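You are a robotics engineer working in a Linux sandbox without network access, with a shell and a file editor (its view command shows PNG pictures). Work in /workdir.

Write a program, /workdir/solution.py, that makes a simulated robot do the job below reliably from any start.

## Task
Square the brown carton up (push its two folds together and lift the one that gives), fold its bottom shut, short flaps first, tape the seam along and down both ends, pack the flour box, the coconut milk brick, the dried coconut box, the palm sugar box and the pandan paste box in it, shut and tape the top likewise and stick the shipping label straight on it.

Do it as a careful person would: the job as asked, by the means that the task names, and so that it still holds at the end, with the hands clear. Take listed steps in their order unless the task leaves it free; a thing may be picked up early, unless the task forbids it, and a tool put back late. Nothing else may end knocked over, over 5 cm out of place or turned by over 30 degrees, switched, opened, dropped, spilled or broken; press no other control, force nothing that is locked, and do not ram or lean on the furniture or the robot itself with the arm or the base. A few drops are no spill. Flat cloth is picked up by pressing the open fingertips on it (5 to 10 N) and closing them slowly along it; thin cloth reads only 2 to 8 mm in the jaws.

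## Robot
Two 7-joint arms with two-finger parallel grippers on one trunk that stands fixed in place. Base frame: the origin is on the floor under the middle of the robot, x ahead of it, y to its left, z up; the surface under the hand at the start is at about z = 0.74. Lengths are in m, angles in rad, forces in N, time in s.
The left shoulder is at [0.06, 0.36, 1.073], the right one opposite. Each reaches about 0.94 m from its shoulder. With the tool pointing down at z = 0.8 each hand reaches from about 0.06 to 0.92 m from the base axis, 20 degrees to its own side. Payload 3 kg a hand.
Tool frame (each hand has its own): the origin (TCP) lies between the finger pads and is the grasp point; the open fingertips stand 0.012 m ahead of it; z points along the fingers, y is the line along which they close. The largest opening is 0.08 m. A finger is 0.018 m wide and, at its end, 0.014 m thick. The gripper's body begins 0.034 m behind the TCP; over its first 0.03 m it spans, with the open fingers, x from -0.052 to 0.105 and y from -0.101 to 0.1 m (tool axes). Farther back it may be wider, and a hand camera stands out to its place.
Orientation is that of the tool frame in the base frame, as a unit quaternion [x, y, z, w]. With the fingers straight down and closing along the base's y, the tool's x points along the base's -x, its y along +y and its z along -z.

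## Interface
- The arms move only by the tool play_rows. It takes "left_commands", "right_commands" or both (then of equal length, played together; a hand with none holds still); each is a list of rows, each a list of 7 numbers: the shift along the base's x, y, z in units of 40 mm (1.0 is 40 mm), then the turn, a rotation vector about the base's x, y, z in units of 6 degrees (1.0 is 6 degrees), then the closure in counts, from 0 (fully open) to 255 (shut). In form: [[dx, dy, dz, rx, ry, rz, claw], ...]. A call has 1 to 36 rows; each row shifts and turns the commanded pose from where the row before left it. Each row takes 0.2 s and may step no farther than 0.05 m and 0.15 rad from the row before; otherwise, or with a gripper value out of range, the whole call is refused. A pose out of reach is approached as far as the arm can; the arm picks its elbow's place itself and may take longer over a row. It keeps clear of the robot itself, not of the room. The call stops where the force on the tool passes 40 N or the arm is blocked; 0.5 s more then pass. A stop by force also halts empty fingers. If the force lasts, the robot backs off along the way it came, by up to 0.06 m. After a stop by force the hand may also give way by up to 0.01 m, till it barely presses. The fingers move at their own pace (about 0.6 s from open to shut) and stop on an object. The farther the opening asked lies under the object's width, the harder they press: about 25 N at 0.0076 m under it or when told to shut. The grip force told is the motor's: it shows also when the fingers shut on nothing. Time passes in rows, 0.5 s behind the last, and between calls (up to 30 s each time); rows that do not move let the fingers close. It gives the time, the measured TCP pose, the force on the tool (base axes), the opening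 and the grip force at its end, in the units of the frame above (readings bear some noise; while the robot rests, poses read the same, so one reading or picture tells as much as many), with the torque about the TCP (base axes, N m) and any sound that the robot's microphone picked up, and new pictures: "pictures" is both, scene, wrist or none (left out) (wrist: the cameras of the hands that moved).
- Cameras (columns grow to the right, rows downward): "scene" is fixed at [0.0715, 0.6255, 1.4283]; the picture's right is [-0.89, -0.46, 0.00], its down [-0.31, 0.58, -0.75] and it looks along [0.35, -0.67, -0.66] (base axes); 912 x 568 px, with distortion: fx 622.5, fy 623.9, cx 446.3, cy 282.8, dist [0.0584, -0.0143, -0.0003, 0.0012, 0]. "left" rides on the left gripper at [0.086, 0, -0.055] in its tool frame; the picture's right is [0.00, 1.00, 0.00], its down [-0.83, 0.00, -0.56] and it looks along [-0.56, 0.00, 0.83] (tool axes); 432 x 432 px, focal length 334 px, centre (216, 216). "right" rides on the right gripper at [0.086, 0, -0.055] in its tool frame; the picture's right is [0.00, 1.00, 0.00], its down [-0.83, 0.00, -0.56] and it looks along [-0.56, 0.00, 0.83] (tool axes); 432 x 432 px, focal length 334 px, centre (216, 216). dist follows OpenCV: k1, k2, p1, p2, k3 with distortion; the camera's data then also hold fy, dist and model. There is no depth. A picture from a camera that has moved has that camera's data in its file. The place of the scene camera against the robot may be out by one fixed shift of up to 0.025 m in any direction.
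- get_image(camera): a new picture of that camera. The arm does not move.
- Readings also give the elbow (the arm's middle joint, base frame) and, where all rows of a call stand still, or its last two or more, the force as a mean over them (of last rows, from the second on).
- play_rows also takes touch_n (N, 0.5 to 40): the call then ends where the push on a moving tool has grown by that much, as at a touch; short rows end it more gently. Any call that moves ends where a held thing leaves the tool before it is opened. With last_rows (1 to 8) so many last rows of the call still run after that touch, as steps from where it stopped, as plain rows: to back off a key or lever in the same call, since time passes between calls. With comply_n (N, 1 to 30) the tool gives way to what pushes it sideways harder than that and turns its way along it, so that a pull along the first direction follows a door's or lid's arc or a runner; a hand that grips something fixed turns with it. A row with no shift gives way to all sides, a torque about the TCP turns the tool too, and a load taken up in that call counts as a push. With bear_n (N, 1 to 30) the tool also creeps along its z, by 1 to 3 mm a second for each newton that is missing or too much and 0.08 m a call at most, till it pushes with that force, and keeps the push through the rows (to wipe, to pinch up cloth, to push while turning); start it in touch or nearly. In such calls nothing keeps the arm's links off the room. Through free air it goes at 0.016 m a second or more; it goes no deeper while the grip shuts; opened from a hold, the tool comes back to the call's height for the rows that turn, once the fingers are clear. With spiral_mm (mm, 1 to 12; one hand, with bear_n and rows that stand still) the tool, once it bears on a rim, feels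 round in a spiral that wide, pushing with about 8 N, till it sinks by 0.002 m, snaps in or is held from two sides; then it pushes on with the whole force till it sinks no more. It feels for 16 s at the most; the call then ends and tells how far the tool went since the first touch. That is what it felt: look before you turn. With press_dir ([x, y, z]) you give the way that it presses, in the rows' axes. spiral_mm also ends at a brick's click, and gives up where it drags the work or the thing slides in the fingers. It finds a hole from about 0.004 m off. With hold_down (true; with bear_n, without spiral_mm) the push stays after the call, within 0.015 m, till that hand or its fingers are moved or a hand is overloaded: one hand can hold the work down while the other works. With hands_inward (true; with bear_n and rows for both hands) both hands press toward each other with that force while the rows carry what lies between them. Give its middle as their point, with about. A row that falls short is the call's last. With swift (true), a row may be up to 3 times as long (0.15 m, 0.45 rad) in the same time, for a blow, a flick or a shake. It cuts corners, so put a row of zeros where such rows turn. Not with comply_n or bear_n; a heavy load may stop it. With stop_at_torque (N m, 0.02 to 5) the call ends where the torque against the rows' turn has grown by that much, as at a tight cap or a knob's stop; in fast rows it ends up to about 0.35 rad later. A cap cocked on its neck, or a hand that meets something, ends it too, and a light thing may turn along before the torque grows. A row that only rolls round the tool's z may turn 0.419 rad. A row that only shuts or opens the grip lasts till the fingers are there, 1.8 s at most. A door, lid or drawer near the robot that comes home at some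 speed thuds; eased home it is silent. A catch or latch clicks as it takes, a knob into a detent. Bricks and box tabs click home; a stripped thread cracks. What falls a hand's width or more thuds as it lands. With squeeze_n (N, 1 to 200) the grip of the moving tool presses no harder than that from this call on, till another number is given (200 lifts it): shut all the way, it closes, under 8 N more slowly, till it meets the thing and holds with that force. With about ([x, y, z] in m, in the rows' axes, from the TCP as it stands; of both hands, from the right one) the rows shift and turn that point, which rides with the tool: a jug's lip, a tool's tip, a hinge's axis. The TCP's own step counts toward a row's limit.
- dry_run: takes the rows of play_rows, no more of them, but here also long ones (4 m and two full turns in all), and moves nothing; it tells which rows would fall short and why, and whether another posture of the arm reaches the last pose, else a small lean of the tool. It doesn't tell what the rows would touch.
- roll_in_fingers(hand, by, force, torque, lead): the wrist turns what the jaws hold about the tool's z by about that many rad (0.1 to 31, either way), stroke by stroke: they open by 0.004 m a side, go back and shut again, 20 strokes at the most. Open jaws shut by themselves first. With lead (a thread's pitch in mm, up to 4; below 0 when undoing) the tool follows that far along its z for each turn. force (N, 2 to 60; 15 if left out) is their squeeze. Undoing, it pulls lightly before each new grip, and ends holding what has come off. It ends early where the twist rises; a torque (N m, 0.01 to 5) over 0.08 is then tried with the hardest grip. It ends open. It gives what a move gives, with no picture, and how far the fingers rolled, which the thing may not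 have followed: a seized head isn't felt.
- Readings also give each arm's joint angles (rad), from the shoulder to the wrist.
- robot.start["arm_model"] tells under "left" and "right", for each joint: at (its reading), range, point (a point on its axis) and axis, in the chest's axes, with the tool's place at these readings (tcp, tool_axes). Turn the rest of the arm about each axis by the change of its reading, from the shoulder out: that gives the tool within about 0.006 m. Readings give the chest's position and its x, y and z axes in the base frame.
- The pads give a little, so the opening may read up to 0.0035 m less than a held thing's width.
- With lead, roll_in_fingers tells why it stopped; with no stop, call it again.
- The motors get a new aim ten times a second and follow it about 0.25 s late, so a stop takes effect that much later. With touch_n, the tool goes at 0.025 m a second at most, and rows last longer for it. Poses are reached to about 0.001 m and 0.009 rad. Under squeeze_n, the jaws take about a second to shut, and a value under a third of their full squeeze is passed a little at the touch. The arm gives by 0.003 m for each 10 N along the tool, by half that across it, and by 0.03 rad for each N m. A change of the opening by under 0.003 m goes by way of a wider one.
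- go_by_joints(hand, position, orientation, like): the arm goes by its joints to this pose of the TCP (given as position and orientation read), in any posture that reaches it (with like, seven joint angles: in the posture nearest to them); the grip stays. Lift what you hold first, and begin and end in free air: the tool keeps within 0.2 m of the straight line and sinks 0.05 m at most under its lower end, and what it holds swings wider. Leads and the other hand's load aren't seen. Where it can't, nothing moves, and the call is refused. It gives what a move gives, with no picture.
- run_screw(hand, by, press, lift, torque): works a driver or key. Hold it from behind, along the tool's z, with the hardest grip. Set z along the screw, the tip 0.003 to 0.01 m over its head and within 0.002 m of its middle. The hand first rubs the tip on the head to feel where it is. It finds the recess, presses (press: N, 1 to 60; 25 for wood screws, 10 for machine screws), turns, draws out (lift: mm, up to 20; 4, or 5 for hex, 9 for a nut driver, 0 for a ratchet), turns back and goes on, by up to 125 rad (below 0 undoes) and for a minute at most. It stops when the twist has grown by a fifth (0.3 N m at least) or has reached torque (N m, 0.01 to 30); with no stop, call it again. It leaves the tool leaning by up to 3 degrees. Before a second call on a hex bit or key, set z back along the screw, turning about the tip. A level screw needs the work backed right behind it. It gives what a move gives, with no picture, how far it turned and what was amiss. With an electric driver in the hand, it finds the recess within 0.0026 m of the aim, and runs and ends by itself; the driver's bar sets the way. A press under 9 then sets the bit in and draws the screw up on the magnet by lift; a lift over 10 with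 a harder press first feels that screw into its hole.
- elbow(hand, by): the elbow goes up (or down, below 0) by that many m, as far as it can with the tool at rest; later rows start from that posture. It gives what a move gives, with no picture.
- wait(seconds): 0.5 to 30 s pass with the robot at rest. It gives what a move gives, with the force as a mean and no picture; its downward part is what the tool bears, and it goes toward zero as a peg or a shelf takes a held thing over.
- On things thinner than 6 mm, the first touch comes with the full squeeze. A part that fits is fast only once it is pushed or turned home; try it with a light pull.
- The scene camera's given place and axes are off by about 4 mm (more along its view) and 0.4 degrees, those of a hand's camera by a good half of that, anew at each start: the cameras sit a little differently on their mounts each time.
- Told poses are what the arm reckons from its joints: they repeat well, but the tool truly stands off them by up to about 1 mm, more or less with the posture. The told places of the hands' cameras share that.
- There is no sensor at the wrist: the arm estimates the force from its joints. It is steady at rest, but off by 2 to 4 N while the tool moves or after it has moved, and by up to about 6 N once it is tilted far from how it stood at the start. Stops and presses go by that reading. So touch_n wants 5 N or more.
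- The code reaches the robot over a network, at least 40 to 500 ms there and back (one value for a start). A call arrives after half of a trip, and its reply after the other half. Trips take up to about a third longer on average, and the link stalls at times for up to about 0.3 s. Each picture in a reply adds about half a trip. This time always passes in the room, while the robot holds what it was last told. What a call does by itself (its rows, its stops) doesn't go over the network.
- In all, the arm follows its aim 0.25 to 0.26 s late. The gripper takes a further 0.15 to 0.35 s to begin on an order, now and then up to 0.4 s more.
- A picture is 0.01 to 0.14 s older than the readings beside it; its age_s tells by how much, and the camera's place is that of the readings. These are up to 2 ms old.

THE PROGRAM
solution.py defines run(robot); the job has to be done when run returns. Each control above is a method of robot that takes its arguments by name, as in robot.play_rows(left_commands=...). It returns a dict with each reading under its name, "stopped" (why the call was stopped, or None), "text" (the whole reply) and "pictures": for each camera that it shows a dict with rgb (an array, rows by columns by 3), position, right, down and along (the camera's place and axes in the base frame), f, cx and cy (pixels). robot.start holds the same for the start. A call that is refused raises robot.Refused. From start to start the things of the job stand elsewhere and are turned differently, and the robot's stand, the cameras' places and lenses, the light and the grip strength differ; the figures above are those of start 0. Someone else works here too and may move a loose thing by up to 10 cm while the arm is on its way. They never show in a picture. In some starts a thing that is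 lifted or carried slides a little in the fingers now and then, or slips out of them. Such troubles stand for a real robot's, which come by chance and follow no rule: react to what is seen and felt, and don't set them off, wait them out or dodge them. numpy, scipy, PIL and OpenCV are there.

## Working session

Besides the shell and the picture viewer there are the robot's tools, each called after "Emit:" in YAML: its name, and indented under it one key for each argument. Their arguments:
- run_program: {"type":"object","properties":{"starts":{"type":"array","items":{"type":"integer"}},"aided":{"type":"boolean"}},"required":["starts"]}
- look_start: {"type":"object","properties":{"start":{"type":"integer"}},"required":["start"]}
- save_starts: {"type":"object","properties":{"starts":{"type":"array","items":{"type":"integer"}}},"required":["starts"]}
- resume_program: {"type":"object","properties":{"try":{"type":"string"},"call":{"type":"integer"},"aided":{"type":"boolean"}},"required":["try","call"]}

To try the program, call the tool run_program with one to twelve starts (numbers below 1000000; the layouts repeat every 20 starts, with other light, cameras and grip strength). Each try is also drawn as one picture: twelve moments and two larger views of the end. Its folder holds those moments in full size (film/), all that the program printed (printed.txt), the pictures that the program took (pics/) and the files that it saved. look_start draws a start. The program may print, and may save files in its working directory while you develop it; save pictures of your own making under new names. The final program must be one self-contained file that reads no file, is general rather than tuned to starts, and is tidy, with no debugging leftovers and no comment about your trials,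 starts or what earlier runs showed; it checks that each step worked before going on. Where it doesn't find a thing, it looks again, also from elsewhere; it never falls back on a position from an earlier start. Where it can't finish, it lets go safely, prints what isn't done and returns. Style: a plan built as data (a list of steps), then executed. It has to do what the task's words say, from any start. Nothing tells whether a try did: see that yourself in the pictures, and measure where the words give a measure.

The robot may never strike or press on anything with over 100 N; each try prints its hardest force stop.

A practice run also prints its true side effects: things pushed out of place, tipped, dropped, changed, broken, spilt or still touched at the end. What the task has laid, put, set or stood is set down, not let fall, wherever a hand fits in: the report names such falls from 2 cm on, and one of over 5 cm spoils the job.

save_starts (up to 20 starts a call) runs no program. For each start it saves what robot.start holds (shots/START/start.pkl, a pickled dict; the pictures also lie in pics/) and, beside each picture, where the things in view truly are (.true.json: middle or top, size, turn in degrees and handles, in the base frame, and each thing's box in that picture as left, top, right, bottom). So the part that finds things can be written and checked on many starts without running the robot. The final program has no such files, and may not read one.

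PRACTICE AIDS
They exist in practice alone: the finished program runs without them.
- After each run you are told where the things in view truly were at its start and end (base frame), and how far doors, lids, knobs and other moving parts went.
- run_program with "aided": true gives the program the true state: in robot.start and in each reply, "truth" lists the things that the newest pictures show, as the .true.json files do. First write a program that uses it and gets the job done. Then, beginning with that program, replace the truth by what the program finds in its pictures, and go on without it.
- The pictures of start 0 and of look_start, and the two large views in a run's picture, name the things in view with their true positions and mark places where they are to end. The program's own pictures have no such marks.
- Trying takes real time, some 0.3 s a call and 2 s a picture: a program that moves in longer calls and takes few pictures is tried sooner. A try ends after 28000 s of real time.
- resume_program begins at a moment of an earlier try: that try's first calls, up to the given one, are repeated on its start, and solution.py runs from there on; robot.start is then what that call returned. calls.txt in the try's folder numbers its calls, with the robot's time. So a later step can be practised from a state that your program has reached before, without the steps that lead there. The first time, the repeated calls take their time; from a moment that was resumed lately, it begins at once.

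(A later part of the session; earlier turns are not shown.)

```bash
cd /workdir; cat src/pack.py src/label.py
```

```text
GRIP_DEPTH = 0.002                            # the TCP under the top of a box
PITCH = 8                                     # the hand leans toward its back in the carton, so that its camera fits in
OFF_CENTRE = 0.0195                           # the TCP from the carton's middle
PACKING_ORDER = list(BOXES)
SURELY_INSIDE, MAYBE_INSIDE = 0.75, 0.45       # scores of a box seen in the carton
SET_AT, PUSHED_TO = 0.031, 0.082              # a box for an end is set down and then pushed this far from the middle
DEEPEST = 0.783                               # any deeper, the wrist would meet the flaps


def over_box(place, size, yaw, lean, pitch, shift, rise, up=0.):
    """A hand at a box; shift moves it along the box, as far as the carton allows, and rise makes the grip shallower."""
    R = turn(UP, yaw) @ DOWN
    at = A([*place[:2], place[2] + size[2] - GRIP_DEPTH - 0.0005 * max(0, abs(lean) - 12) + rise + up]) - R[:, 0] * max(shift, size[0] / 2 - 0.056)
    return at, turn(R[:, 0], lean) @ R @ turn([0, 1, 0], pitch)


class Packer(Taper):
    """Packs the boxes."""

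    rearranged = False                        # whether the fingers have been after the present box in the carton

    def opening(self, name):
        return min(0.08, self.sizes[name][1] + 0.013)

    def grasps(self, name, spots):
        """Ways to take a box, as (hand, yaw, lean, pitch, shift, rise), with their room and merit for each spot of the carton."""
        place, size = self.places[name], self.sizes[name]
        blocks = self.blocks([name, 'carton', *PACKING_ORDER[:PACKING_ORDER.index(name)]])
        for shifts, rises in (([0], [0]), ([0, -0.014, 0.012, 0.022], [0, 0.006])):
            ways = [(h, wrap(place[3] + flip - 35) + 35, *rest) for h, s in SIDES if s * place[1] < 0.06 for flip in (0, 180)
                    for rest in itertools.product(range(-18, 19, 6), (PITCH, PITCH - 7, PITCH + 6), shifts, rises) if abs(rest[0]) + 1000 * rest[3] < 19]
            poses = [over_box(place, size, *way[1:]) for way in ways]
            hulls = A([np.vstack([hand_hull(pose, self.opening(name)), wrist_hull(way[0], pose)]) for way, pose in zip(ways, poses)])
            yaw, lean, pitch, shift, rise = A([way[1:] for way in ways]).T
            strain = np.abs(yaw - [10 if way[0] == 'left' else 30 for way in ways])
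            reach = A([np.linalg.norm(p - R[:, 2] * WRIST - SHOULDER[way[0]]) for way, (p, R) in zip(ways, poses)])
            cost = (0.00002 * (strain + lean ** 2) + 0.001 * np.maximum(0, strain - 125) + 0.0002 * np.abs(pitch - PITCH)
                    + 0.2 * np.abs(shift) + 0.4 * rise + 0.5 * np.maximum(0, reach - WIDEST) + 0.1 * np.maximum(0, TIGHTEST - reach))
            room = self.room(hulls, blocks)
            best = np.argsort(cost - np.minimum(room, 0.01))[:60]
            if room[best[0]] > 0.005:
                break
        room = np.minimum(room[best], self.room_by_carton(hulls[best], spots, self.places['carton'][3]))
        return [ways[k] for k in best], room, np.minimum(room, 0.01) - cost[best]

    def best_grasp(self, name):
        ways, room, merit = self.grasps(name, [self.places['carton']])
        return ways[merit.argmax()], room[0, merit.argmax()]

    def make_room(self, name):
        """Moves the carton where it is least in the way of taking this box, and of taking the later ones."""
        def merit(spots):
            now, *later = (self.grasps(other, spots)[2].max(1) for other in PACKING_ORDER[PACKING_ORDER.index(name):])
            return 1.5 * now + 0.2 * np.sum(np.clip(later, -0.01, 0.004), axis=0)

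        self.move_carton(-90, 90, TOP_UP, TOP_UP, 0.38, merit)
        self.measure_carton()

    def make_way_for(self, h):
        other = HANDS[h == 'left']
        if np.linalg.norm(self.p[other] - PARKED[other]) > 0.03:
            self.travel(0, **{other: (PARKED[other], DOWN)})

    def beside_carton(self, point):
        """How far a point lies outside the carton's walls, seen from above."""
        c, u, far = self.carton()
        return max(abs((point[:3] - c) @ u) - LENGTH / 2, abs((point[:3] - c) @ far) - WIDTH / 2)

    def find_box(self, name):
        def close_view(place):
            h = self.best_grasp(name)[0][0]
            self.make_way_for(h)
            R = turn(UP, np.clip(wrap(place[3], 180), -70, 70)) @ DOWN
            return h, (A([*place[:2], 0.91 if self.beside_carton(place) > 0.075 else 0.955]) + R[:, 0] * 0.02, R)

        self.places[name][2] = TABLE
        return self.find(name, close_view)

    def close_on(self, h, name, pose, squeeze):
        """Comes down round a box with open fingers and grips it."""
        size = self.sizes[name]
        blocked = self.go(h, *pose, step=0.005, touch_n=8)
        require(not blocked or self.p[h][2] < self.places[name][2] + size[2] + 0.0055, f'something is in the way of the {name}')
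        self.grip(h, 255, squeeze_n=squeeze)
        show(self, 'gripped')  #dev
        require(-0.009 < self.width(h) - size[1] < 0.012, f'the fingers have missed the {name}')
        self.held, self.holder, self.taken_at = name, h, (self.p[h], self.R[h])

    def take_box(self, name, squeeze):
        if self.best_grasp(name)[1] < 0.001 or abs(self.places['carton'][3] + 90) > 8:
            self.make_room(name)
        place, size = self.find_box(name), self.sizes[name]
        (h, *way), room = self.best_grasp(name)
        note('   variant', h, f3(way[:3]), way[3:], round(room * 1000))  #dev
        require(size[2] < 0.06, f'the {name} stands on end')
        require(room > -0.008 or self.troubled, f'there is no room to take the {name}')
        self.make_way_for(h)
        self.ease()
        above = over_box(place, size, *way, np.clip(self.p[h][2], 0.91, 0.955) - place[2] - size[2])
        if np.linalg.norm(self.p[h] - above[0]) > 0.08:
            self.travel(**{h: above})
        midway = turn(UP, (wrist_yaw(self.R[h]) + wrist_yaw(above[1])) / 2) @ DOWN
        self.path(**{h: [(None, midway), (*unfolded(h, *above), claw(self.opening(name))), over_box(place, size, *way, 0.05)]}, step=0.03)
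        self.raise_elbow(h)
        if room > 0.004:
            self.go(h, *over_box(place, size, *way, 0.022), step=0.015)
        self.close_on(h, name, over_box(place, size, *way), squeeze)
        self.path(**{h: [(self.p[h] + UP * 0.035, None), unfolded(h, self.p[h] + UP * 0.075, self.R[h])]}, step=0.008)
        return h

    def put_box_back(self):
        h, (p, R) = self.holder, self.taken_at
        self.travel(**{h: (p + UP * 0.04, R)})
        self.go(h, p, step=0.004, touch_n=6)
        self.grip(h, claw(self.opening(self.held)))
        self.held, self.let_go_at = None, self.pos(h)

    def inside(self, end, height, back=0.):
        """A hand in the open carton; end runs from -1 to 1 as far as it gets along the carton."""
        c, u, far = self.carton()
        R = turn(far, -8 * end) @ tool(-UP * cd(PITCH) - far * sd(PITCH), -far)
        return A([*c[:2], max(height, DEEPEST)]) + far * (OFF_CENTRE - back) + u * end * 0.023, R

    def floor(self, name, side):
        """The height at which a box comes to rest in the middle (side 0) or on its way to an end."""
        half = self.sizes[name][1] / 2 - 0.004
        low, high = sorted((side * SET_AT, side * PUSHED_TO))
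        return max([TABLE + BOARD * (1 + abs(side)), *(top for start, end, top in self.packed.values() if start < high + half and end > low - half)])

    def reach_in(self, h, closure=None):
        brim = self.carton()[0][2] + RIM + FLAP
        self.travel(closure, **{h: self.inside(0, brim + 0.07, 0.012)})
        self.raise_elbow(h)
        way_in = [self.inside(0, brim - down, back) for down, back in ((-0.01, 0.012), (0.05, 0.007), (0.06, -0.002), (0.085, -0.002))]
        require(not self.path(**{h: way_in}, step=0.005, touch_n=15), 'the hand does not go into the carton')
        self.go(h, *self.inside(0, brim - 0.09), step=0.012)

    def draw_out(self, h):
        brim, clear = self.carton()[0][2] + RIM + FLAP, self.p[h][2] + 0.025
        self.path(**{h: [self.inside(0, clear), self.inside(0, max(clear, brim - 0.06)), self.inside(0, brim + 0.06, 0.008)]}, step=0.02)

    def set_down(self, h, name, side):
        size = self.sizes[name]
        top = self.floor(name, side) + size[2]
        self.go(h, *self.inside(side, top + 0.012), step=0.012, hold=1)
        show(self, 'in')  #dev
        self.go(h, *self.inside(side, top - 0.006), step=0.002, touch_n=5)
        show(self, 'set')  #dev
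        self.held, self.let_go_at = None, self.pos(h)
        self.grip(h, claw(size[1] + (0.014 if side else 0.006)))
        if side:
            self.go(h, self.p[h] - self.R[h][:, 2] * 0.026 + (UP - self.carton()[2]) * 0.003, step=0.01)
            self.push_aside(h, top, side)

    def push_aside(self, h, top, side):
        """The shut fingers come down behind a box and push it to the end of the carton as they open."""
        self.go(h, *self.inside(0, top + TIP + 0.012), step=0.01)
        self.grip(h, 255, squeeze_n=8)
        at, upright = self.inside(0, top - 0.001)
        behind = at - self.carton()[1] * side * 0.016, upright
        self.path(**{h: [self.inside(-side, top + TIP + 0.012), self.inside(-side, top - 0.001), behind]}, step=0.008)
        spreading = [(None, None, claw(w)) for w in (0.015, 0.03, 0.045, 0.06, 0.07, 0.08, 0.08, 0.08)]
        self.path(**{h: [*spreading, (at, None)]}, step=0.004, hold=2)
        show(self, 'pushed')  #dev
        self.grip(h, claw(0.06))

    def look_inside(self, h, name):
        """Where in the carton a box matches best, on its floor or on another box, and how well."""
        c, u, far = self.carton()
        views = self.look(**{h: view_pose(c - far * 0.05 + UP * 0.38, c, -u)})
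        if np.linalg.norm(fit(views, self.shape('carton'), self.places['carton'], 0.04, 6, 0.005, 1)[0][:2] - c[:2]) > 0.009:
            self.measure_carton()
            c, u, far = self.carton()
        floors = {round(self.floor(name, side), 2): self.floor(name, side) for side in (0, -1, 1)}.values()
        found = [fit(views, self.shape(name), [*c[:2], floor, bearing(far)], 0.1, 90, 0.006) for floor in floors]
        place, score = max(found, key=lambda f: f[1] * (self.beside_carton(f[0]) < 0))
        vouch(self, name, place, score, 1)  #dev
        return place, score * (self.beside_carton(place) < 0)

    def fell_inside(self, name):
        """After trouble: finds the box again, and tells whether it lies in the carton."""
        place, score, at = None, 0, self.let_go_at
        if at is not None and self.beside_carton(at) < 0.05:
            place, score = self.look_inside('right', name)
            if score > (MAYBE_INSIDE if self.beside_carton(at) < 0 and at[2] < self.carton_top() else SURELY_INSIDE):
                self.places[name] = place
                return True
        if at is not None:
            self.places[name][:2] = at[:2]
        try:
            if self.beside_carton(self.find_box(name)) > 0:
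                self.let_go_at = None
                return False
        except Trouble:
            if score <= MAYBE_INSIDE:
                raise
        self.places[name] = place if score > MAYBE_INSIDE else self.look_inside('right', name)[0]
        return True

    def rearrange(self, name, squeeze, side):
        """Brings a box that has fallen into the carton to its place, as far as the fingers get at it."""
        c, u, far = self.carton()
        place, size = self.places[name], self.sizes[name]
        along, askew, top = (place[:3] - c) @ u, abs(wrap(place[3] - bearing(far), 180)), place[2] + size[2]
        within_fingers = abs(along) < 0.04 and (side or abs(along) > 0.012 or askew > 8)
        if askew > 28 or not within_fingers and not (side and abs(along) < PUSHED_TO - 0.012):
            return
        self.make_way_for('right')
        self.reach_in('right', 0)
        if within_fingers:
            end = np.clip(along / 0.023, -1, 1)
            self.go('right', *self.inside(end, top + TIP + 0.008), step=0.012)
            self.close_on('right', name, self.inside(end, top - GRIP_DEPTH), squeeze)
            self.by('right', UP * 0.012, step=0.004)
            self.set_down('right', name, side)
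        else:
            self.push_aside('right', top, int(np.sign(along)))
        self.draw_out('right')
        self.places[name] = self.look_inside('right', name)[0]

    def pack(self, name, squeeze, at_an_end):
        if self.held and self.beside_carton(self.taken_at[0]) > 0:
            self.put_box_back()
        if not self.held and (self.troubled or not self.packed):
            self.measure_carton()
        side = min((-1, 1, 0), key=lambda side: self.floor(name, side) + 0.03 * (bool(side) != at_an_end))
        if self.troubled and not self.held and self.fell_inside(name):
            if not self.rearranged:
                self.rearranged = True
                self.rearrange(name, squeeze, side)
        else:
            h = self.holder if self.held else self.take_box(name, squeeze)
            self.reach_in(h)
            self.set_down(h, name, side)
            self.draw_out(h)
            self.places[name], score = self.look_inside(h, name)
            require(score > MAYBE_INSIDE, f'the {name} is not to be seen in the carton')
        c, u, _ = self.carton()
        place, size = self.places[name], self.sizes[name]
        along, half = (place[:3] - c) @ u, np.abs(u @ turn(UP, place[3]))[:2] @ size[:2] / 2
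        self.packed[name] = along - half, along + half, place[2] + size[2]
        self.let_go_at, self.rearranged = None, False


STRIP = LABEL[0] / 3                          # the label bends about a line this far from each end
LABEL_ASIDE = 0.044                           # its middle from the seam


def label_pinch(bend, d, pitch, side):
    """The left hand with the label's free end between its fingertips; d runs from that end along the label."""
    z = d * cd(pitch) - UP * sd(pitch)
    return bend - z * (0.02 + TIP), tool(z, np.cross(UP, d) * side)


class Labeller(Packer):
    """Takes the label from its feeder and sticks it on."""

    def take_label(self):
        def close_view(place):
            R = turn(UP, place[3]) @ DOWN
            return 'left', (A([*place[:2], 0.93]) + R[:, 0] * 0.04, R)

        place = self.find('label', close_view)
        d = heading(place[3])
        bend = A([*place[:2], TABLE + FEEDER[2] + 0.0015]) - d * STRIP / 2
        side = 1 if place[3] > -8 else -1             # the camera's side that spares the wrist
        at, R = label_pinch(bend, d, 40, side)
        self.path(left=[(at - d * 0.1 + UP * 0.13, None), (at - d * 0.07 + UP * 0.1, R, claw(0.05)), (at - d * 0.05 - UP * 0.004, R)], step=0.03)
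        self.path(left=[(at - UP * 0.004, R), (at, R)], step=0.006, hold=1)
        show(self, 'at label')  #dev
        self.grip('left', 255, squeeze_n=200)
        show(self, 'pinched')  #dev
        self.held, self.holder, self.camera_side = 'label', 'left', side
        self.by('left', (UP - d) * 0.1, step=0.004, hold=1)
        show(self, 'pulled')  #dev
        score = fit([self.view('left')], self.shape('label'), place, 0.01, 5, starts=1)[1]
        note('   left in feeder', round(score, 2))  #dev
        if score > LEAST_SCORE['label'] + 0.2:
            raise Slipped('the label has stayed in its feeder')

    def label_on_carton(self):
        """Where the label lies on the carton; None if it is not there."""
        views = self.measure_carton()
        c, u, _ = self.carton()
        place, score = fit(views, stuck_label_shape(), [*c[:2], c[2] + RIM + BOARD, bearing(u)], 0.08, 45)
        note('   label on', round(score, 2), f3((place[:3] - c) @ turn(UP, bearing(u)) * 1000), round(place[3] - bearing(u), 1), T(self, 'shipping label'))  #dev
        return place if score > LEAST_SCORE['label'] else None

    def stick_label(self):
        """Lays the label down from its far end, beside the seam, and presses it on with the right hand."""
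        lying = self.label_on_carton() if self.troubled and not self.held else None
        if not self.held:
            self.measure_carton()
        c, u, far = self.carton()
        middle = c + UP * (RIM + BOARD) + far * LABEL_ASIDE if lying is None else lying[:3]

        def laying(angle, extra=0.):
            bend = middle + u * LABEL[0] / 2 + (UP * sd(angle) - u * cd(angle)) * (2 * STRIP - 0.002) + UP * extra
            return label_pinch(bend, u, 60, self.camera_side)

        def pressing(along, lean, up):
            R = tool(-u * sd(lean) - UP * cd(lean), u)
            return middle + u * along + UP * up - R @ A([0.009, 0, TIP]), R, 255

        def press(along, lean):
            self.path(right=[pressing(along, lean, 0.03), pressing(along, lean, 0.008)], step=0.02)
            require(self.by('right', -UP * 0.016, step=0.002, touch_n=7), 'the carton is not under the right hand')
            show(self, 'pressed')  #dev

        self.travel(right=(c + u * 0.2 - far * 0.05 + UP * 0.24, tool(-UP, u)))
        if lying is None:
            if not self.held:
                self.take_label()
            self.travel(left=laying(80, 0.05))
            self.view('right')  #dev
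            self.held = None
            self.path(left=[laying(80, 0.01), *(laying(a) for a in (80, 70, 60, 50, 40, 30, 20, 10, 3))], step=0.005, hold=1)
            show(self, 'laid')  #dev
        self.go('right', *pressing(STRIP + 0.06, 45, 0.06))
        press(STRIP + 0.005, 45)
        self.grip('left', claw(0.02))
        self.by('left', -u * 0.05 + UP * 0.003, step=0.005)
        self.by('left', -u * 0.08 + UP * 0.12 * (lying is None))
        for along in (0, -STRIP, -STRIP - 0.012):
            self.by('right', UP * 0.03, step=0.015)
            press(along, 20)
        self.by('right', UP * 0.05, step=0.015)
        lying = self.label_on_carton()
        require(lying is not None, 'the label is not on the carton')
        if abs(lying[3] - self.places['carton'][3]) > 5:
            print('The label has stuck askew.')

    def park(self):
        self.travel(0, True, **{h: (PARKED[h], DOWN) for h in HANDS})

    def recover(self, slipped):
        """After trouble: lets go of what has slipped, draws the hands up and brings the arms into an easy posture."""
        for h in HANDS:
            self.sync(h)
        if self.held and (slipped or self.held != 'label' and self.width(self.holder) < 0.012):
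            self.held, self.let_go_at = None, self.pos(self.holder) if self.held in BOXES else None
        holder = self.holder if self.held else None
        for h in HANDS:
            with contextlib.suppress(Trouble, self.robot.Refused):
                if h != holder:
                    self.grip(h, claw(min(0.08, self.width(h) + 0.008)))
            with contextlib.suppress(Trouble, self.robot.Refused):
                height = self.p[h][2] + 0.08 if self.held == 'gun' else max(self.p[h][2], 0.91)
                self.go(h, A([*self.p[h][:2], min(height, 1.15)]), step=0.015, roughly=True)
        waiting = list(HANDS)
        for h in HANDS * 2:
            with contextlib.suppress(Trouble, self.robot.Refused):
                if h in waiting and h == holder and self.held == 'gun':
                    self.go(h, *GUN_WAY)
                    waiting.remove(h)
                elif h in waiting:
                    self.travel(None, True, **{h: (PARKED[h], DOWN)})
                    self.jump(h, PARKED[h], DOWN, EASY_POSTURE)
                    waiting.remove(h)
```

```bash
cd /workdir; cat src/vision.py; cat rooms.py; cat tb lg2 lg5 ce
```

```text
def blur(image, sigma):
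    return cv2.GaussianBlur(image, (0, 0), sigma)


def ramp(x, zero, one):
    return np.clip((x - zero) / (one - zero), 0, 1)


class View:
    """A hand camera's picture as maps of edge direction and of colour, taken relative to the table's brown."""

    def __init__(self, picture, offsets, fingers_open=True):
        """offsets: what the open fingers have shown so far of how this camera sits on its mount."""
        self.f, self.centre = picture['f'], A([picture['cx'], picture['cy']]) - 0.5
        rgb = np.asarray(picture['rgb'], np.float32) + 4
        self.clear = np.ones(rgb.shape[:2], np.float32)
        self.clear[295:, :112] = self.clear[295:, 320:] = 0          # the open fingers
        log = np.log(blur(rgb, 1.0))
        light, red, yellow = log.mean(2), log[..., 0] - log[..., 1], log[..., 1] - log[..., 2]
        cos = sin = energy = 0
        for channel in (light, blur(1.5 * red, 0.8), blur(1.5 * yellow, 0.8)):
            dx, dy = (cv2.Sobel(channel, -1, *order, scale=0.125) for order in ((1, 0), (0, 1)))
            cos, sin, energy = cos + dx * dx - dy * dy, sin + 2 * dx * dy, energy + dx * dx + dy * dy
        self.edges = np.dstack([cos, sin]) * (0.5 / (blur(energy, 3) + 0.012 ** 2))[..., None]
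        self.edges -= blur(self.edges, 5)
        self.eye, self.axes = CAM_AT, CAM_AXES.T
        if fingers_open and len(offsets) < 7:
            offsets.append(self.axes @ self.finger_offset())
        self.axes = A([picture[k] for k in ('right', 'down', 'along')], float)
        self.eye = A(picture['position']) - np.median(offsets, axis=0) @ self.axes
        self.edges *= self.clear[..., None]
        brown = (red > 0.1) & (red < 0.6) & (yellow > 0.15) & (yellow < 0.6) & (light > 3.4)
        if brown.sum() < 500:
            brown[:] = True
        grain, tint = light - blur(light, 2.5), red + yellow - blur(red + yellow, 2.5)
        printed = ramp(blur(np.abs(grain), 3), 0.02, 0.05)
        blue_print = ramp(blur(grain * tint, 4) / (blur(grain * grain, 4) + 0.001), 0.03, 0.15)
        light, red, yellow = (blur(m - np.median(m[brown]), 1.0) for m in (light, red, yellow))
        grey = ramp(red, -0.12, -0.2) * ramp(yellow, -0.16, -0.26)
        wood = ramp(np.hypot(red, yellow), 0.2, 0.1)
        scarlet = ramp(red, 0.08, 0.25) * ramp(yellow, 0.15, 0.02)
        self.colours = {
            'flour box': ramp(yellow, 0.2, 0.4) * ramp(red, 0.1, 0.02),
            'coconut milk brick': ramp(np.hypot(red - 0.03, yellow + 0.03), 0.25, 0.15) * printed * ramp(blur(light, 3), -0.3, 0),
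            'dried coconut box': grey * ramp(blur(light, 2), -0.5, -0.2) * (0.4 * printed + 0.6 * blue_print),
            'palm sugar box': ramp(blur(scarlet, 2), 0.1, 0.5) * printed,
            'pandan paste box': ramp(blur(ramp(red, -0.35, -0.5) * ramp(yellow, -0.25, -0.12), 2), 0.1, 0.5) * printed,
            'label': grey * ramp(light, -0.1, 0.25), 'feeder': grey * ramp(light, -0.1, -0.4),
            'warmth': red + yellow, 'light': light, 'red': scarlet * (1 - printed), 'orange': ramp(red, 0.05, 0.15) * ramp(yellow, 0.1, 0.25), 'brown': 1 - grey, 'wood': wood}

    def finger_offset(self):
        """How far the open finger pads seem displaced, which shows how the camera sits on its mount."""
        pads, offset = Shape(0.001), np.zeros(3)
        for y in (-0.0502, 0.0502):
            corners = [[0.0082, y * 0.84, 0.0108], [0.0082, y, 0.0108], [0.0082, y, -0.0033], [-0.0111, y, -0.0033], [-0.0111, y * 0.84, -0.0033]]
            for p, q in zip(corners, corners[1:]):
                pads.line(p, q)
        for step, n in ((0.001, 8), (0.0003, 4), (0.0001, 3)):
            shifts = offset + np.stack(np.meshgrid(*[np.arange(-n, n + 1) * step] * 3), -1).reshape(-1, 3)
            offset = shifts[likeness([self], pads, np.zeros(4), shifts, [0], step / 0.0005).argmax()]
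        return offset

    def project(self, points):
        local = (points - self.eye) @ self.axes.T
        return self.centre + self.f * local[..., :2] / np.maximum(local[..., 2:], 0.01)

    def read(self, image, origins, points):
        """The image's values where the points fall, one row for each origin; zero outside the picture."""
        x, y, depth = (np.add.outer(o, p) for o, p in zip(np.float32(self.axes @ (origins - self.eye).T), np.float32(self.axes @ points.T)))
        scale = float(self.f) / np.maximum(depth, 0.01)
        return cv2.remap(image, x * scale + float(self.centre[0]), y * scale + float(self.centre[1]), cv2.INTER_LINEAR)


class Shape:
    """What a thing looks like in its own frame: edges, panels that may hide them, and patches of colour."""

    def __init__(self, spacing):
        self.spacing, self.points, self.directions, self.panels, self.patches = spacing, np.zeros((0, 3)), np.zeros((0, 3)), [], []

    def line(self, p, q):
        p, q = A(p, float), A(q, float)
        n = max(1, round(np.linalg.norm(q - p) / self.spacing))
        self.points = np.vstack([self.points, p + np.outer((np.arange(n) + 0.5) / n, q - p)])
        self.directions = np.vstack([self.directions, np.tile(unit(q - p), (n, 1))])

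    def outline(self, corners):
        for p, q in zip(corners, [*corners[1:], corners[0]]):
            self.line(p, q)

    def panel(self, corner, e1, e2, sides='0123'):
        self.panels.append((corner, np.linalg.inv(np.column_stack([e1, e2, unit(np.cross(e1, e2))]))))
        corners = [corner, corner + e1, corner + e1 + e2, corner + e2]
        for k in map(int, sides):
            self.line(corners[k], corners[(k + 1) % 4])

    def block(self, centre, size):
        x, y, z = np.diag(size)
        low = A(centre) - A(size) / 2
        self.panel(low + z, x, y)
        for corner, along in ((low, x), (low + x, y), (low + x + y, -x), (low + y, -y)):
            self.panel(corner, along, z, '01')

    def patch(self, colour, points, weight):
        self.patches.append((colour, A(points, float), weight))

    def in_sight(self, eye):
        rays = self.points - eye
        seen, lengths = np.ones(len(rays), bool), np.linalg.norm(rays, axis=1)
        for corner, back in self.panels:
            start, step = back @ (eye - corner), rays @ back.T
            k = -start[2] / np.where(np.abs(step[:, 2]) < 1e-9, 1e-9, step[:, 2])
            hit = start[:2] + k[:, None] * step[:, :2]
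            seen &= ~((k > 0) & ((1 - k) * lengths > 0.005) & (np.abs(hit - 0.5) < 0.5).all(1))
        return seen


def ring(centre, radius, n=16):
    return [A(centre) + radius * heading(360 * k / n) for k in range(n)]


def rectangle(centre, length, width):
    return [A(centre) + A([x * length, y * width, 0]) / 2 for x, y in ((-1, -1), (1, -1), (1, 1), (-1, 1))]


def spread(centre, length, width, rim=False):
    """Points over a level rectangle, or along its rim."""
    xs, ys = (np.linspace(-1, 1, max(2, round(side / 0.012) + 1)) for side in (length, width))
    return [A(centre) + A([x * length, y * width, 0]) / 2 for x in xs for y in ys if not rim or max(abs(x), abs(y)) == 1]


def likeness(views, shape, place, shifts, yaws, soften):
    """How well the shape matches the views at place (x, y, z, yaw), for each further yaw and shift."""
    scores = np.zeros((len(yaws), len(shifts)))
    for view in views:
        edges = blur(view.edges, soften) * soften if soften > 1 else view.edges
        colours = [blur(view.colours[colour] * view.clear, soften) for colour, _, _ in shape.patches]
        judged = np.inf
        for row, yaw in zip(scores, yaws):
            if abs(yaw - judged) > 5:
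                judged, seen = yaw, shape.in_sight((view.eye - place[:3]) @ turn(UP, place[3] + yaw))
            R, at = turn(UP, place[3] + yaw), place[:3] + shifts
            points = shape.points[seen] @ R.T
            run = view.project(points + place[:3] + shape.directions[seen] @ R.T * 0.001) - view.project(points + place[:3])
            twice = 2 * np.arctan2(run[:, 1], run[:, 0])
            weights = -np.column_stack([np.cos(twice), np.sin(twice)]) / len(points)
            row += np.einsum('ij,j', view.read(edges, at, points).reshape(len(shifts), -1), np.float32(weights.ravel()))
            for image, (_, spots, weight) in zip(colours, shape.patches):
                row += weight * view.read(image, at, spots @ R.T).mean(1)
    return scores / len(views)


def fit(views, shape, place, reach, swing, step=0.005, starts=3):
    """The best place within reach (m) and swing (degrees) of the given one, and its score."""
    arm = np.linalg.norm(shape.points[:, :2], axis=1).max()

    def search(place, reach, swing, step):
        offsets = np.arange(-round(reach / step), round(reach / step) + 1) * step
        shifts = A([(x, y, 0) for x in offsets for y in offsets])
        yaws = np.linspace(-swing, swing, 2 * round(math.radians(swing) * arm / step / 1.5) + 1)
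        scores = likeness(views, shape, place, shifts, yaws, max(step / 0.002, 0.5))
        return place + np.column_stack([shifts, yaws[scores.argmax(0)]]), scores.max(0)

    (rough, merit), results = search(A(place, float), reach, swing, step), []
    for _ in range(starts):
        place = rough[merit.argmax()]
        merit[np.linalg.norm(rough[:, :2] - place[:2], axis=1) < 1.5 * step] = -1
        for fine in (step / 2.5, step / 6, 0.0004):
            places, scores = search(place, 3 * fine, min(swing, math.degrees(4.5 * fine / arm)), fine)
            place = places[scores.argmax()]
        results.append((place, scores.max()))
    return max(results, key=lambda r: r[1])


def table_edge(views, xs, ys, side):
    """Where among xs the brown of the table ends, toward the robot (side -1) or away from it (+1)."""
    shape = Shape(0.01)
    shape.line([0, ys[0], 0], [0, ys[1], 0])
    for x, weight in ((-0.012, 1), (0.012, -1)):
        shape.patch('brown', [[x * side, y, 0] for y in np.arange(*ys, 0.01)], weight)
    xs = np.arange(*xs, 0.002)
    return xs[likeness(views, shape, A([0, 0, TABLE, 0]), xs[:, None] * [1, 0, 0], [0], 1).argmax()]


def box_shape(name, size):
    length, width, height = size
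    shape = Shape(0.004)
    shape.block(UP * height / 2, size)
    shape.patch(name, spread(UP * height, length - 0.008, width - 0.008), 0.6)
    shape.patch(name, spread(UP * height / 2, length + 0.03, width + 0.03, rim=True), -0.4)
    return shape


def label_shape():
    """x runs from the label's free end into its feeder."""
    shape, top = Shape(0.004), UP * FEEDER[2]
    shape.outline(rectangle(top, *LABEL))
    shape.patch('label', spread(top, LABEL[0] - 0.01, LABEL[1] - 0.01), 0.4)
    shape.patch('feeder', [top + A([x, y, 0]) for x in (-0.01, 0.015, 0.04, 0.068) for y in (-0.048, 0.048)] + [top + A([0.068, 0, 0])], 0.6)
    return shape


def stuck_label_shape():
    shape = Shape(0.004)
    shape.outline(rectangle(np.zeros(3), *LABEL))
    shape.patch('label', spread(np.zeros(3), LABEL[0] - 0.01, LABEL[1] - 0.01), 0.6)
    return shape


def pusher_shape():
    shape = Shape(0.004)
    shape.panel(A([-0.034, -0.029, 0.046]), A([0.068, 0, 0]), A([0, 0.058, 0]))
    shape.block(UP * 0.02, (0.058, 0.048, 0.04))
    shape.outline(ring(UP * 0.078, 0.0135, 14))
    shape.patch('brown', spread(UP * 0.046, 0.06, 0.05), 0.3)
    return shape


def gun_shape():
    shape, handle, roll = Shape(0.005), A([0.0025, 0, GUN_LEVEL + 0.008]), ROLL + UP * 0.056
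    shape.outline(rectangle(handle, 0.125, 0.022))
    shape.outline(ring(roll, ROLL_RADIUS, 60))
    shape.outline(ring(roll, 0.037, 44))
    shape.outline(ring(ROLLER + UP * 0.056, ROLLER_RADIUS, 14))
    shape.patch('red', spread(handle, 0.11, 0.008) + ring(roll, 0.025), 0.6)
    shape.patch('orange', ring(roll, 0.046), 0.4)
    return shape


def roller_shape():
    """The tape on the gun's roller, seen from above; y runs along the roller."""
    shape = Shape(0.003)
    for y in (-TAPE / 2, TAPE / 2):
        shape.line([-0.012, y, 0.004], [0.012, y, 0.008])
    shape.patch('orange', spread(UP * 0.008, 0.016, TAPE - 0.008), 0.6)
    shape.patch('orange', [[x, y, 0.008] for x in (-0.008, 0, 0.008) for y in (-0.033, -0.029, 0.029, 0.033)], -0.4)
    return shape


def carton_shape(roll=90, shear=90, flaps=((0, 0), (0, 0))):
    """x runs along its length. roll: 90 top up, -90 bottom up, 0 on its side with the top toward +y.
    flaps: how far the (short, long) flaps of the bottom and of the top are folded."""
    shape, R = Shape(0.006), turn([1, 0, 0], roll)
    base, side, high = A([LENGTH, 0, 0]), WIDTH * A([cd(shear), 0, sd(shear)]), A([0, 1., 0])
    stand = STAND[roll] if shear == 90 else BOARD
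    origin = -base / 2 - side / 2 * (shear == 90)
    for corner, run, long in ((origin, base, 1), (origin + base, side, 0), (origin + base + side, -base, 1), (origin + side, -side, 0)):
        along = unit(run)
        inward, rim = np.cross(along, high), (SHORT_RIM, RIM)[long]
        corner = corner - inward * BOARD / 2
        panels = [(corner - high * RIM, run, high * 2 * RIM, '13')]
        for end, angles in zip((-1, 1), flaps):
            if long or angles[1] < 80:
                out = high * end * cd(angles[long]) + inward * sd(angles[long])
                sides = '123' if angles[long] < 20 else '0123' if angles[long] < 90 else '013'
                panels.append((corner + high * end * rim + along * 0.002, run - along * 0.004, out * FLAP, sides))
        for p, e1, e2, sides in panels:
            shape.panel(R @ p + UP * stand, R @ e1, R @ e2, sides)
    for end, angles in zip((-1, 1), flaps):
        for z in (-TAPE / 2, TAPE / 2) if angles[1] == 90 else ():
            edge = [R @ [x * (LENGTH / 2 + BOARD), end * (RIM + BOARD - down), z] + UP * stand for x, down in ((-1, 0.04), (-1, 0), (1, 0), (1, 0.04))]
            for p, q in zip(edge, edge[1:]):
                shape.line(p, q)
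    return shape
exec(open('/workdir/ld.py').read())
LS=pickle.load(open('/workdir/layouts.pk','rb'))
for n in range(20):
    Lay=LS[n]; b=Packer.__new__(Packer); b.sizes=dict(BOXES); b.packed={}; b.roll=90; b.flaps=[[90,90],[0,0]]; b.shear=90
    FR=round((Lay['wooden pusher']['centre'][0]-.203)*20)/20 if 'wooden pusher' in Lay else .3; b.front=FR; b.back=FR+.425
    tr=lambda k,d:A([*Lay[k]['centre'][:2],.74,Lay[k]['yaw']]) if k in Lay else A(d,float)
    b.places={k:tr(k,[3,3,.74,0]) for k in BOXES}; b.places['label']=tr('shipping label',0)+[0,0,0,90]; b.places['carton']=A([-3,-3,.74,-90]); b.places['gun']=A([3,-3,.74,0])
    b.places['pusher']=tr('wooden pusher',[3,3,.74,0]); o=f'{n}:'
    for k in BOXES:
        if k not in Lay: o+=' ?'; continue
        way,room=b.best_grasp(k); pz=''
        if 0:
            d=distance(hand_hull(over_box(b.places[k],BOXES[k],*way[1:]),b.opening(k)),tr('wooden pusher',0),(0,0),.068,.058,.082)
            pz=f' P{d*1000:.0f}' if d<.006 else ''
        o+=f" |{way[0][0]}{way[1]:.0f}"+(f",{way[2]},{way[3]},{way[4]*1000:.0f},{way[5]*1000:.0f}" if way[2:]!=(0,8,0,0) else '')+f" r{min(room*1000,99):.0f}{pz}"
    print(o)
    if n in (3,15,13) and len(sys.argv)>1:
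        k={3:'coconut milk brick'}.get(n,'pandan paste box'); way,room=b.best_grasp(k)
        print({q[:6]:f3(v[:2]*1000)+f' {v[3]:.0f}' for q,v in b.places.items() if abs(v[0])<2})
        pose=over_box(b.places[k],BOXES[k],*way[1:]); H=np.vstack([hand_hull(pose,b.opening(k)),wrist_hull(way[0],pose)])
        for bl in b.blocks([k,'carton']):
            d=distance(H[:,None],*bl)
            if d.min()<.008: print('   ',f3(bl[0][:2]*1000),bl[2:],round(d.min()*1000),f3((H[d.argmin()]-pose[0])@pose[1]*1000))
#!/usr/bin/env python3
import sys,re,glob
L=open('/workdir/solution.py').read().split('\n')
for d in sorted(glob.glob(f'/workdir/runs/{sys.argv[1]}*'),key=lambda d:int(d.split('start')[1])):
    if len(sys.argv)>2 and d.split('start')[1] not in sys.argv[2:]: continue
    G=open(d+'/log.txt').read().split('\n'); st=''; print('==',d.split('_')[1])
    for i,l in enumerate(G):
        m=re.match(r'(\d+) ',l)
        if m: st=m.group(1)
        if l.startswith('TROUBLE'):
            fs=[f for f in re.findall(r"'(\w+:\d+)'",l) if f.split(':')[0] not in ('path','go','by','both','require','travel','look','pack','tape')][-2:]
            why=l.split('] ',1)[1]; why=re.sub(r'the force on the tool passed its limit at| \(the readings.*|stopped in |the ','',why)[:60]
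            if G[i-1].startswith('SHORT'): why=re.sub(r'.*\(row (\d+): ','r\\1 ',G[i-1])[:75].replace('the ','')
            print(' ',st,','.join(fs),why,re.sub(r'\s*\[trouble\]','',G[i+1]))
#!/bin/bash
# lg2 run regex [tail]
for d in $(ls -dv /workdir/runs/$1_start*); do echo "== ${d##*/}"; grep -E "${2:-.}" $d/log.txt | sed 's/; the commanded pose.*//; s/ (the readings are from after the stop)//' | cut -c1-${4:-170} | tail -${3:-12}; grep -A3 Traceback $d/printed.txt | head -0; tail -4 $d/printed.txt | grep -E "Error|line [0-9]"; done
#!/usr/bin/env python3
import sys,re,glob
for d in sorted(glob.glob(f'/workdir/runs/{sys.argv[1]}*'),key=lambda d:int(d.split('start')[1])):
    L=open(d+'/log.txt').read().split('\n'); o=d.split('_')[1]
    for i,l in enumerate(L):
        if 'gun in hand' in l: o+='\n  G '+' '.join(l.split()[3:6])
        m=re.match(r'\s*\[\((.*)\)\] #',l)
        if m and 'shift' in L[i+1]:
            s=[float(x) for x in re.findall(r'-?[\d.]+(?:e-\d+)?',m.group(1).replace('np.float64',''))]; f=L[i+1].split()
            snd=''.join(x[0].upper() for x in re.findall('rip|snap',l))
            wall=abs(s[0])>.1215
            o+=f" |{s[1]*1000:.0f},{s[2]:.0f} {f[0]} s{float(f[4]):.0f} {f[6][1:]}{snd}" if wall else f" /{s[0]*1000:.0f} {f[2]}{snd}"
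    print(o)
#!/usr/bin/env python3
import sys,re,glob
pat=sys.argv[2] if len(sys.argv)>2 else 'carton'
for d in sorted(glob.glob(f'/workdir/runs/{sys.argv[1]}*'),key=lambda d:int(d.split('start')[1])):
    o=d.split('_')[1]; st=''
    for l in open(d+'/log.txt'):
        m=re.match(r'(\d+) ',l)
        if m: st=m.group(1)
        m=re.match(r'\s+('+pat+r')\D* ([\d.]+) @ .* err (\S+) (\S+) (\S+).*\(s(\d+)\)',l)
        if m and (len(sys.argv)<4 or max(abs(float(m.group(3))),abs(float(m.group(4))))>float(sys.argv[3])): o+=f" {st}/s{m.group(6)}:{m.group(2)[-2:]}({float(m.group(3)):.0f},{float(m.group(4)):.0f},{float(m.group(5)):.1f})"
    print(o)
```

```bash
cd /workdir; cat st.py; cat kin.py | head -60; cat bk.py | head -80; cat ld.py; cat mk20
```

```text
import sys
print('STATE =', open(f'/workdir/runs/{sys.argv[1]}/state{int(sys.argv[2]):02d}.pk','rb').read())
import pickle, numpy as np, sys
sys.path.insert(0,'/workdir')
from scipy.spatial.transform import Rotation as Rot
A=np.array
_s=pickle.load(open('/workdir/shots/4/start.pkl','rb')); M=_s['arm_model']; CH=A([0,0,1.073])
def rod(a,t):
    K=A([[0,-a[2],a[1]],[a[2],0,-a[0]],[-a[1],a[0],0]]); return np.eye(3)+np.sin(t)*K+(1-np.cos(t))*K@K
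for h in M:
    for k in ('at','range','point','axis','tcp','tool_axes'): M[h][k]=A(M[h][k],float)
    M[h]['axis']/=np.linalg.norm(M[h]['axis'],axis=1)[:,None]
def fk(h,q):
    m=M[h]; R=np.eye(3); t=np.zeros(3); P=[]; X=[]
    for i in range(7):
        a=m['axis'][i]; p=m['point'][i]; P.append(R@p+t+CH); X.append(R@a)
        Ri=rod(a,q[i]-m['at'][i]); t=R@(p-Ri@p)+t; R=R@Ri
    return R@m['tcp']+t+CH, R@m['tool_axes'].T, A(P), A(X)
def ik(h,p,R,q0=None,it=60,pull=0.3):
    m=M[h]; lo,hi=m['range'].T; q=(m['at'] if q0 is None else A(q0,float)).copy(); mid=(lo+hi)/2; half=(hi-lo)/2
    for k in range(it):
        pp,RR,P,X=fk(h,q); e=np.r_[p-pp,0.3*Rot.from_matrix(R@RR.T).as_rotvec()]
        J=np.vstack([np.cross(X,pp-P).T,0.3*X.T]); Ji=J.T@np.linalg.inv(J@J.T+1e-4*np.eye(6))
        z=(q-mid)/half; g=-pull*z**5*(k<it-8)
        dq=Ji@e+(np.eye(7)-Ji@J)@g; n=np.abs(dq).max()
        if n>0.3: dq*=0.3/n
        q=np.clip(q+dq,lo,hi)
        if n<1e-4: break
    return q, np.linalg.norm(e), np.minimum(q-lo,hi-q).min()
def track(h,poses,q0=None,start=None,n=8):
    """follow poses from the start posture; returns [(q, err, margin, elbow, wrist)]"""
    q=M[h]['at'] if q0 is None else q0; p0,R0=fk(h,q)[:2]; out=[]
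    for p,R in poses:
        rv=Rot.from_matrix(R@R0.T).as_rotvec(); k=max(1,int(max(np.linalg.norm(rv)/0.3,np.linalg.norm(p-p0)/0.08)))
        for t in np.arange(1,k+1)/k: q,e,mg=ik(h,p0+(p-p0)*t,Rot.from_rotvec(rv*t).as_matrix()@R0,q,it=20)
        P=fk(h,q)[2]; out.append((q,e,mg,P[3],P[4])); p0,R0=p,R
    return out
def report(h,poses,q0=None):
    o=track(h,poses,q0)
    for (p,R),(q,e,mg,el,wr) in zip(poses,o): print(h[0],np.round(p,2),'q',np.round(q,1),'err %.3f mg %.2f'%(e,mg),'el',np.round(el,2),'wr',np.round(wr,2))
    return o[-1][0]
"""batch kinematics for offline reach studies"""
import numpy as np
from kin import M, CH, Rot, A
exec(open('/workdir/src/core.py').read().split('class Arms')[0])
def fkb(h,q):
    m=M[h]; N=len(q); R=np.tile(np.eye(3),(N,1,1)); t=np.zeros((N,3)); P=[]; X=[]
    for i in range(7):
        a=m['axis'][i]; p=m['point'][i]; P.append(R@p+t+CH); X.append(R@a)
        K=A([[0,-a[2],a[1]],[a[2],0,-a[0]],[-a[1],a[0],0]]); d=(q[:,i]-m['at'][i])[:,None,None]
        Ri=np.eye(3)+np.sin(d)*K+(1-np.cos(d))*(K@K)
        t=np.einsum('nij,nj->ni',R,p-Ri@p)+t; R=R@Ri
    return R@m['tcp']+t+CH, R@m['tool_axes'].T, np.stack(P,1), np.stack(X,1)
def ikb(h,p,R,q,it=12,pull=0.25):
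    lo,hi=M[h]['range'].T; mid=(lo+hi)/2; half=(hi-lo)/2
    for k in range(it):
        pp,RR,P,X=fkb(h,q); e=np.c_[p-pp,0.3*Rot.from_matrix(R@RR.transpose(0,2,1)).as_rotvec()]
        J=np.concatenate([np.cross(X,pp[:,None]-P),0.3*X],2).transpose(0,2,1)
        Ji=J.transpose(0,2,1)@np.linalg.inv(J@J.transpose(0,2,1)+1e-4*np.eye(6))
        g=-pull*(np.exp(-(hi-q)/0.3)-np.exp(-(q-lo)/0.3))*(k<it-3)
        dq=(Ji@e[...,None]+(np.eye(7)-Ji@J)@g[...,None])[...,0]
        dq*=np.minimum(1,0.4/(np.abs(dq).max(1)+1e-9))[:,None]; q=np.clip(q+dq,lo,hi)
    return q,np.linalg.norm(e,axis=1),np.minimum(q-lo,hi-q).min(1)
def best(h,poses,N=48,seed=0,top=1):
    lo,hi=M[h]['range'].T; q=np.random.RandomState(seed).uniform(lo,hi,(N,7)); q[0]=M[h]['at']
    q,e,mg=ikb(h,*poses[0],q,it=45); Q=[]; S=np.full(N,9.)
    for p,R in poses:
        q,e,mg=ikb(h,p,R,q,it=8); Q.append(q); S=np.minimum(S,np.where(e>0.003,-e*10,mg))
    o=np.argsort(-S)[:top]; return [(S[i],A(Q)[:,i]) for i in o]
ROLLER=A([0.235,-0.034,0.])
def gun_axes(tilt,travel):
    x,y=travel*sd(tilt)-UP*cd(tilt),-travel*cd(tilt)-UP*sd(tilt); return np.column_stack([x,y,np.cross(x,y)])
def grasp(pitch,cam): return tool([sd(pitch),0,-cd(pitch)],[cam,0,0])
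def tape_poses(top,t,Rg,pg=A([.04,0,.004]),b0=20,b1=-52):
    e=0.1355; st=[(-e,-.055,b0),(-e,0,b0),(-.12,.012,b0*.7),(-.06,.012,b0*.3),(0,.012,0),(.06,.012,b1*.4),(.12,.012,b1*.8),(e,0,b1),(e,-.055,b1)]
    out=[]
    for s,hh,b in st:
        G=gun_axes(b,t); out.append((top+t*s+UP*hh-G@ROLLER+G@pg,G@Rg))
    return out
import pickle,glob,os,time,sys
os.system('cd /workdir; cat src/core.py $(cat src/PARTS) > /tmp/lib.py')
exec(open('/tmp/lib.py').read())
def note(*a): print(*a)
f3 = lambda v, n=0: " ".join(f"{x:.{n}f}" for x in v)
def ld(run,n):
    f=glob.glob(f'/workdir/runs/{run}/s{n:03d}_*.pkl')[0]; p=pickle.load(open(f,'rb')); p['rgb']=cv2.imdecode(p['rgb'],1); p['h']=HANDS[f[-5]=='r']; return p
def vw(p): return View(p,list(p['state']['offsets'][p['h']]),False)
def draw(p,*items):
    im=np.ascontiguousarray(p['rgb'][...,::-1]); v=vw(p)
    for shape,place in items:
        R=turn(UP,place[3]); pts=shape.points[shape.in_sight((v.eye-place[:3])@R)]@R.T+place[:3]
        for x,y in v.project(pts): cv2.circle(im,(int(round(x)),int(round(y))),1,(0,255,0),-1)
    return im
def sheet(ims,cols=3,scale=1):
    ims=[i if i.ndim==3 else np.dstack([i]*3) for i in ims]; ims+=[np.zeros_like(ims[0])]*(-len(ims)%cols)
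    m=np.vstack([np.hstack(ims[i:i+cols]) for i in range(0,len(ims),cols)]); cv2.imwrite('/workdir/pics/m.png',cv2.resize(m,None,fx=scale,fy=scale,interpolation=cv2.INTER_AREA))
#!/bin/bash
cd /workdir; rm -f /tmp/mockres*; echo ${@:-$(seq 0 19)} | tr ' ' '\n' | OMP_NUM_THREADS=1 xargs -P2 -I{} sh -c '(echo "LAY={}"; cat mock.py) | python3 - 2>&1 | tail -4'
python3 mksum.py
```

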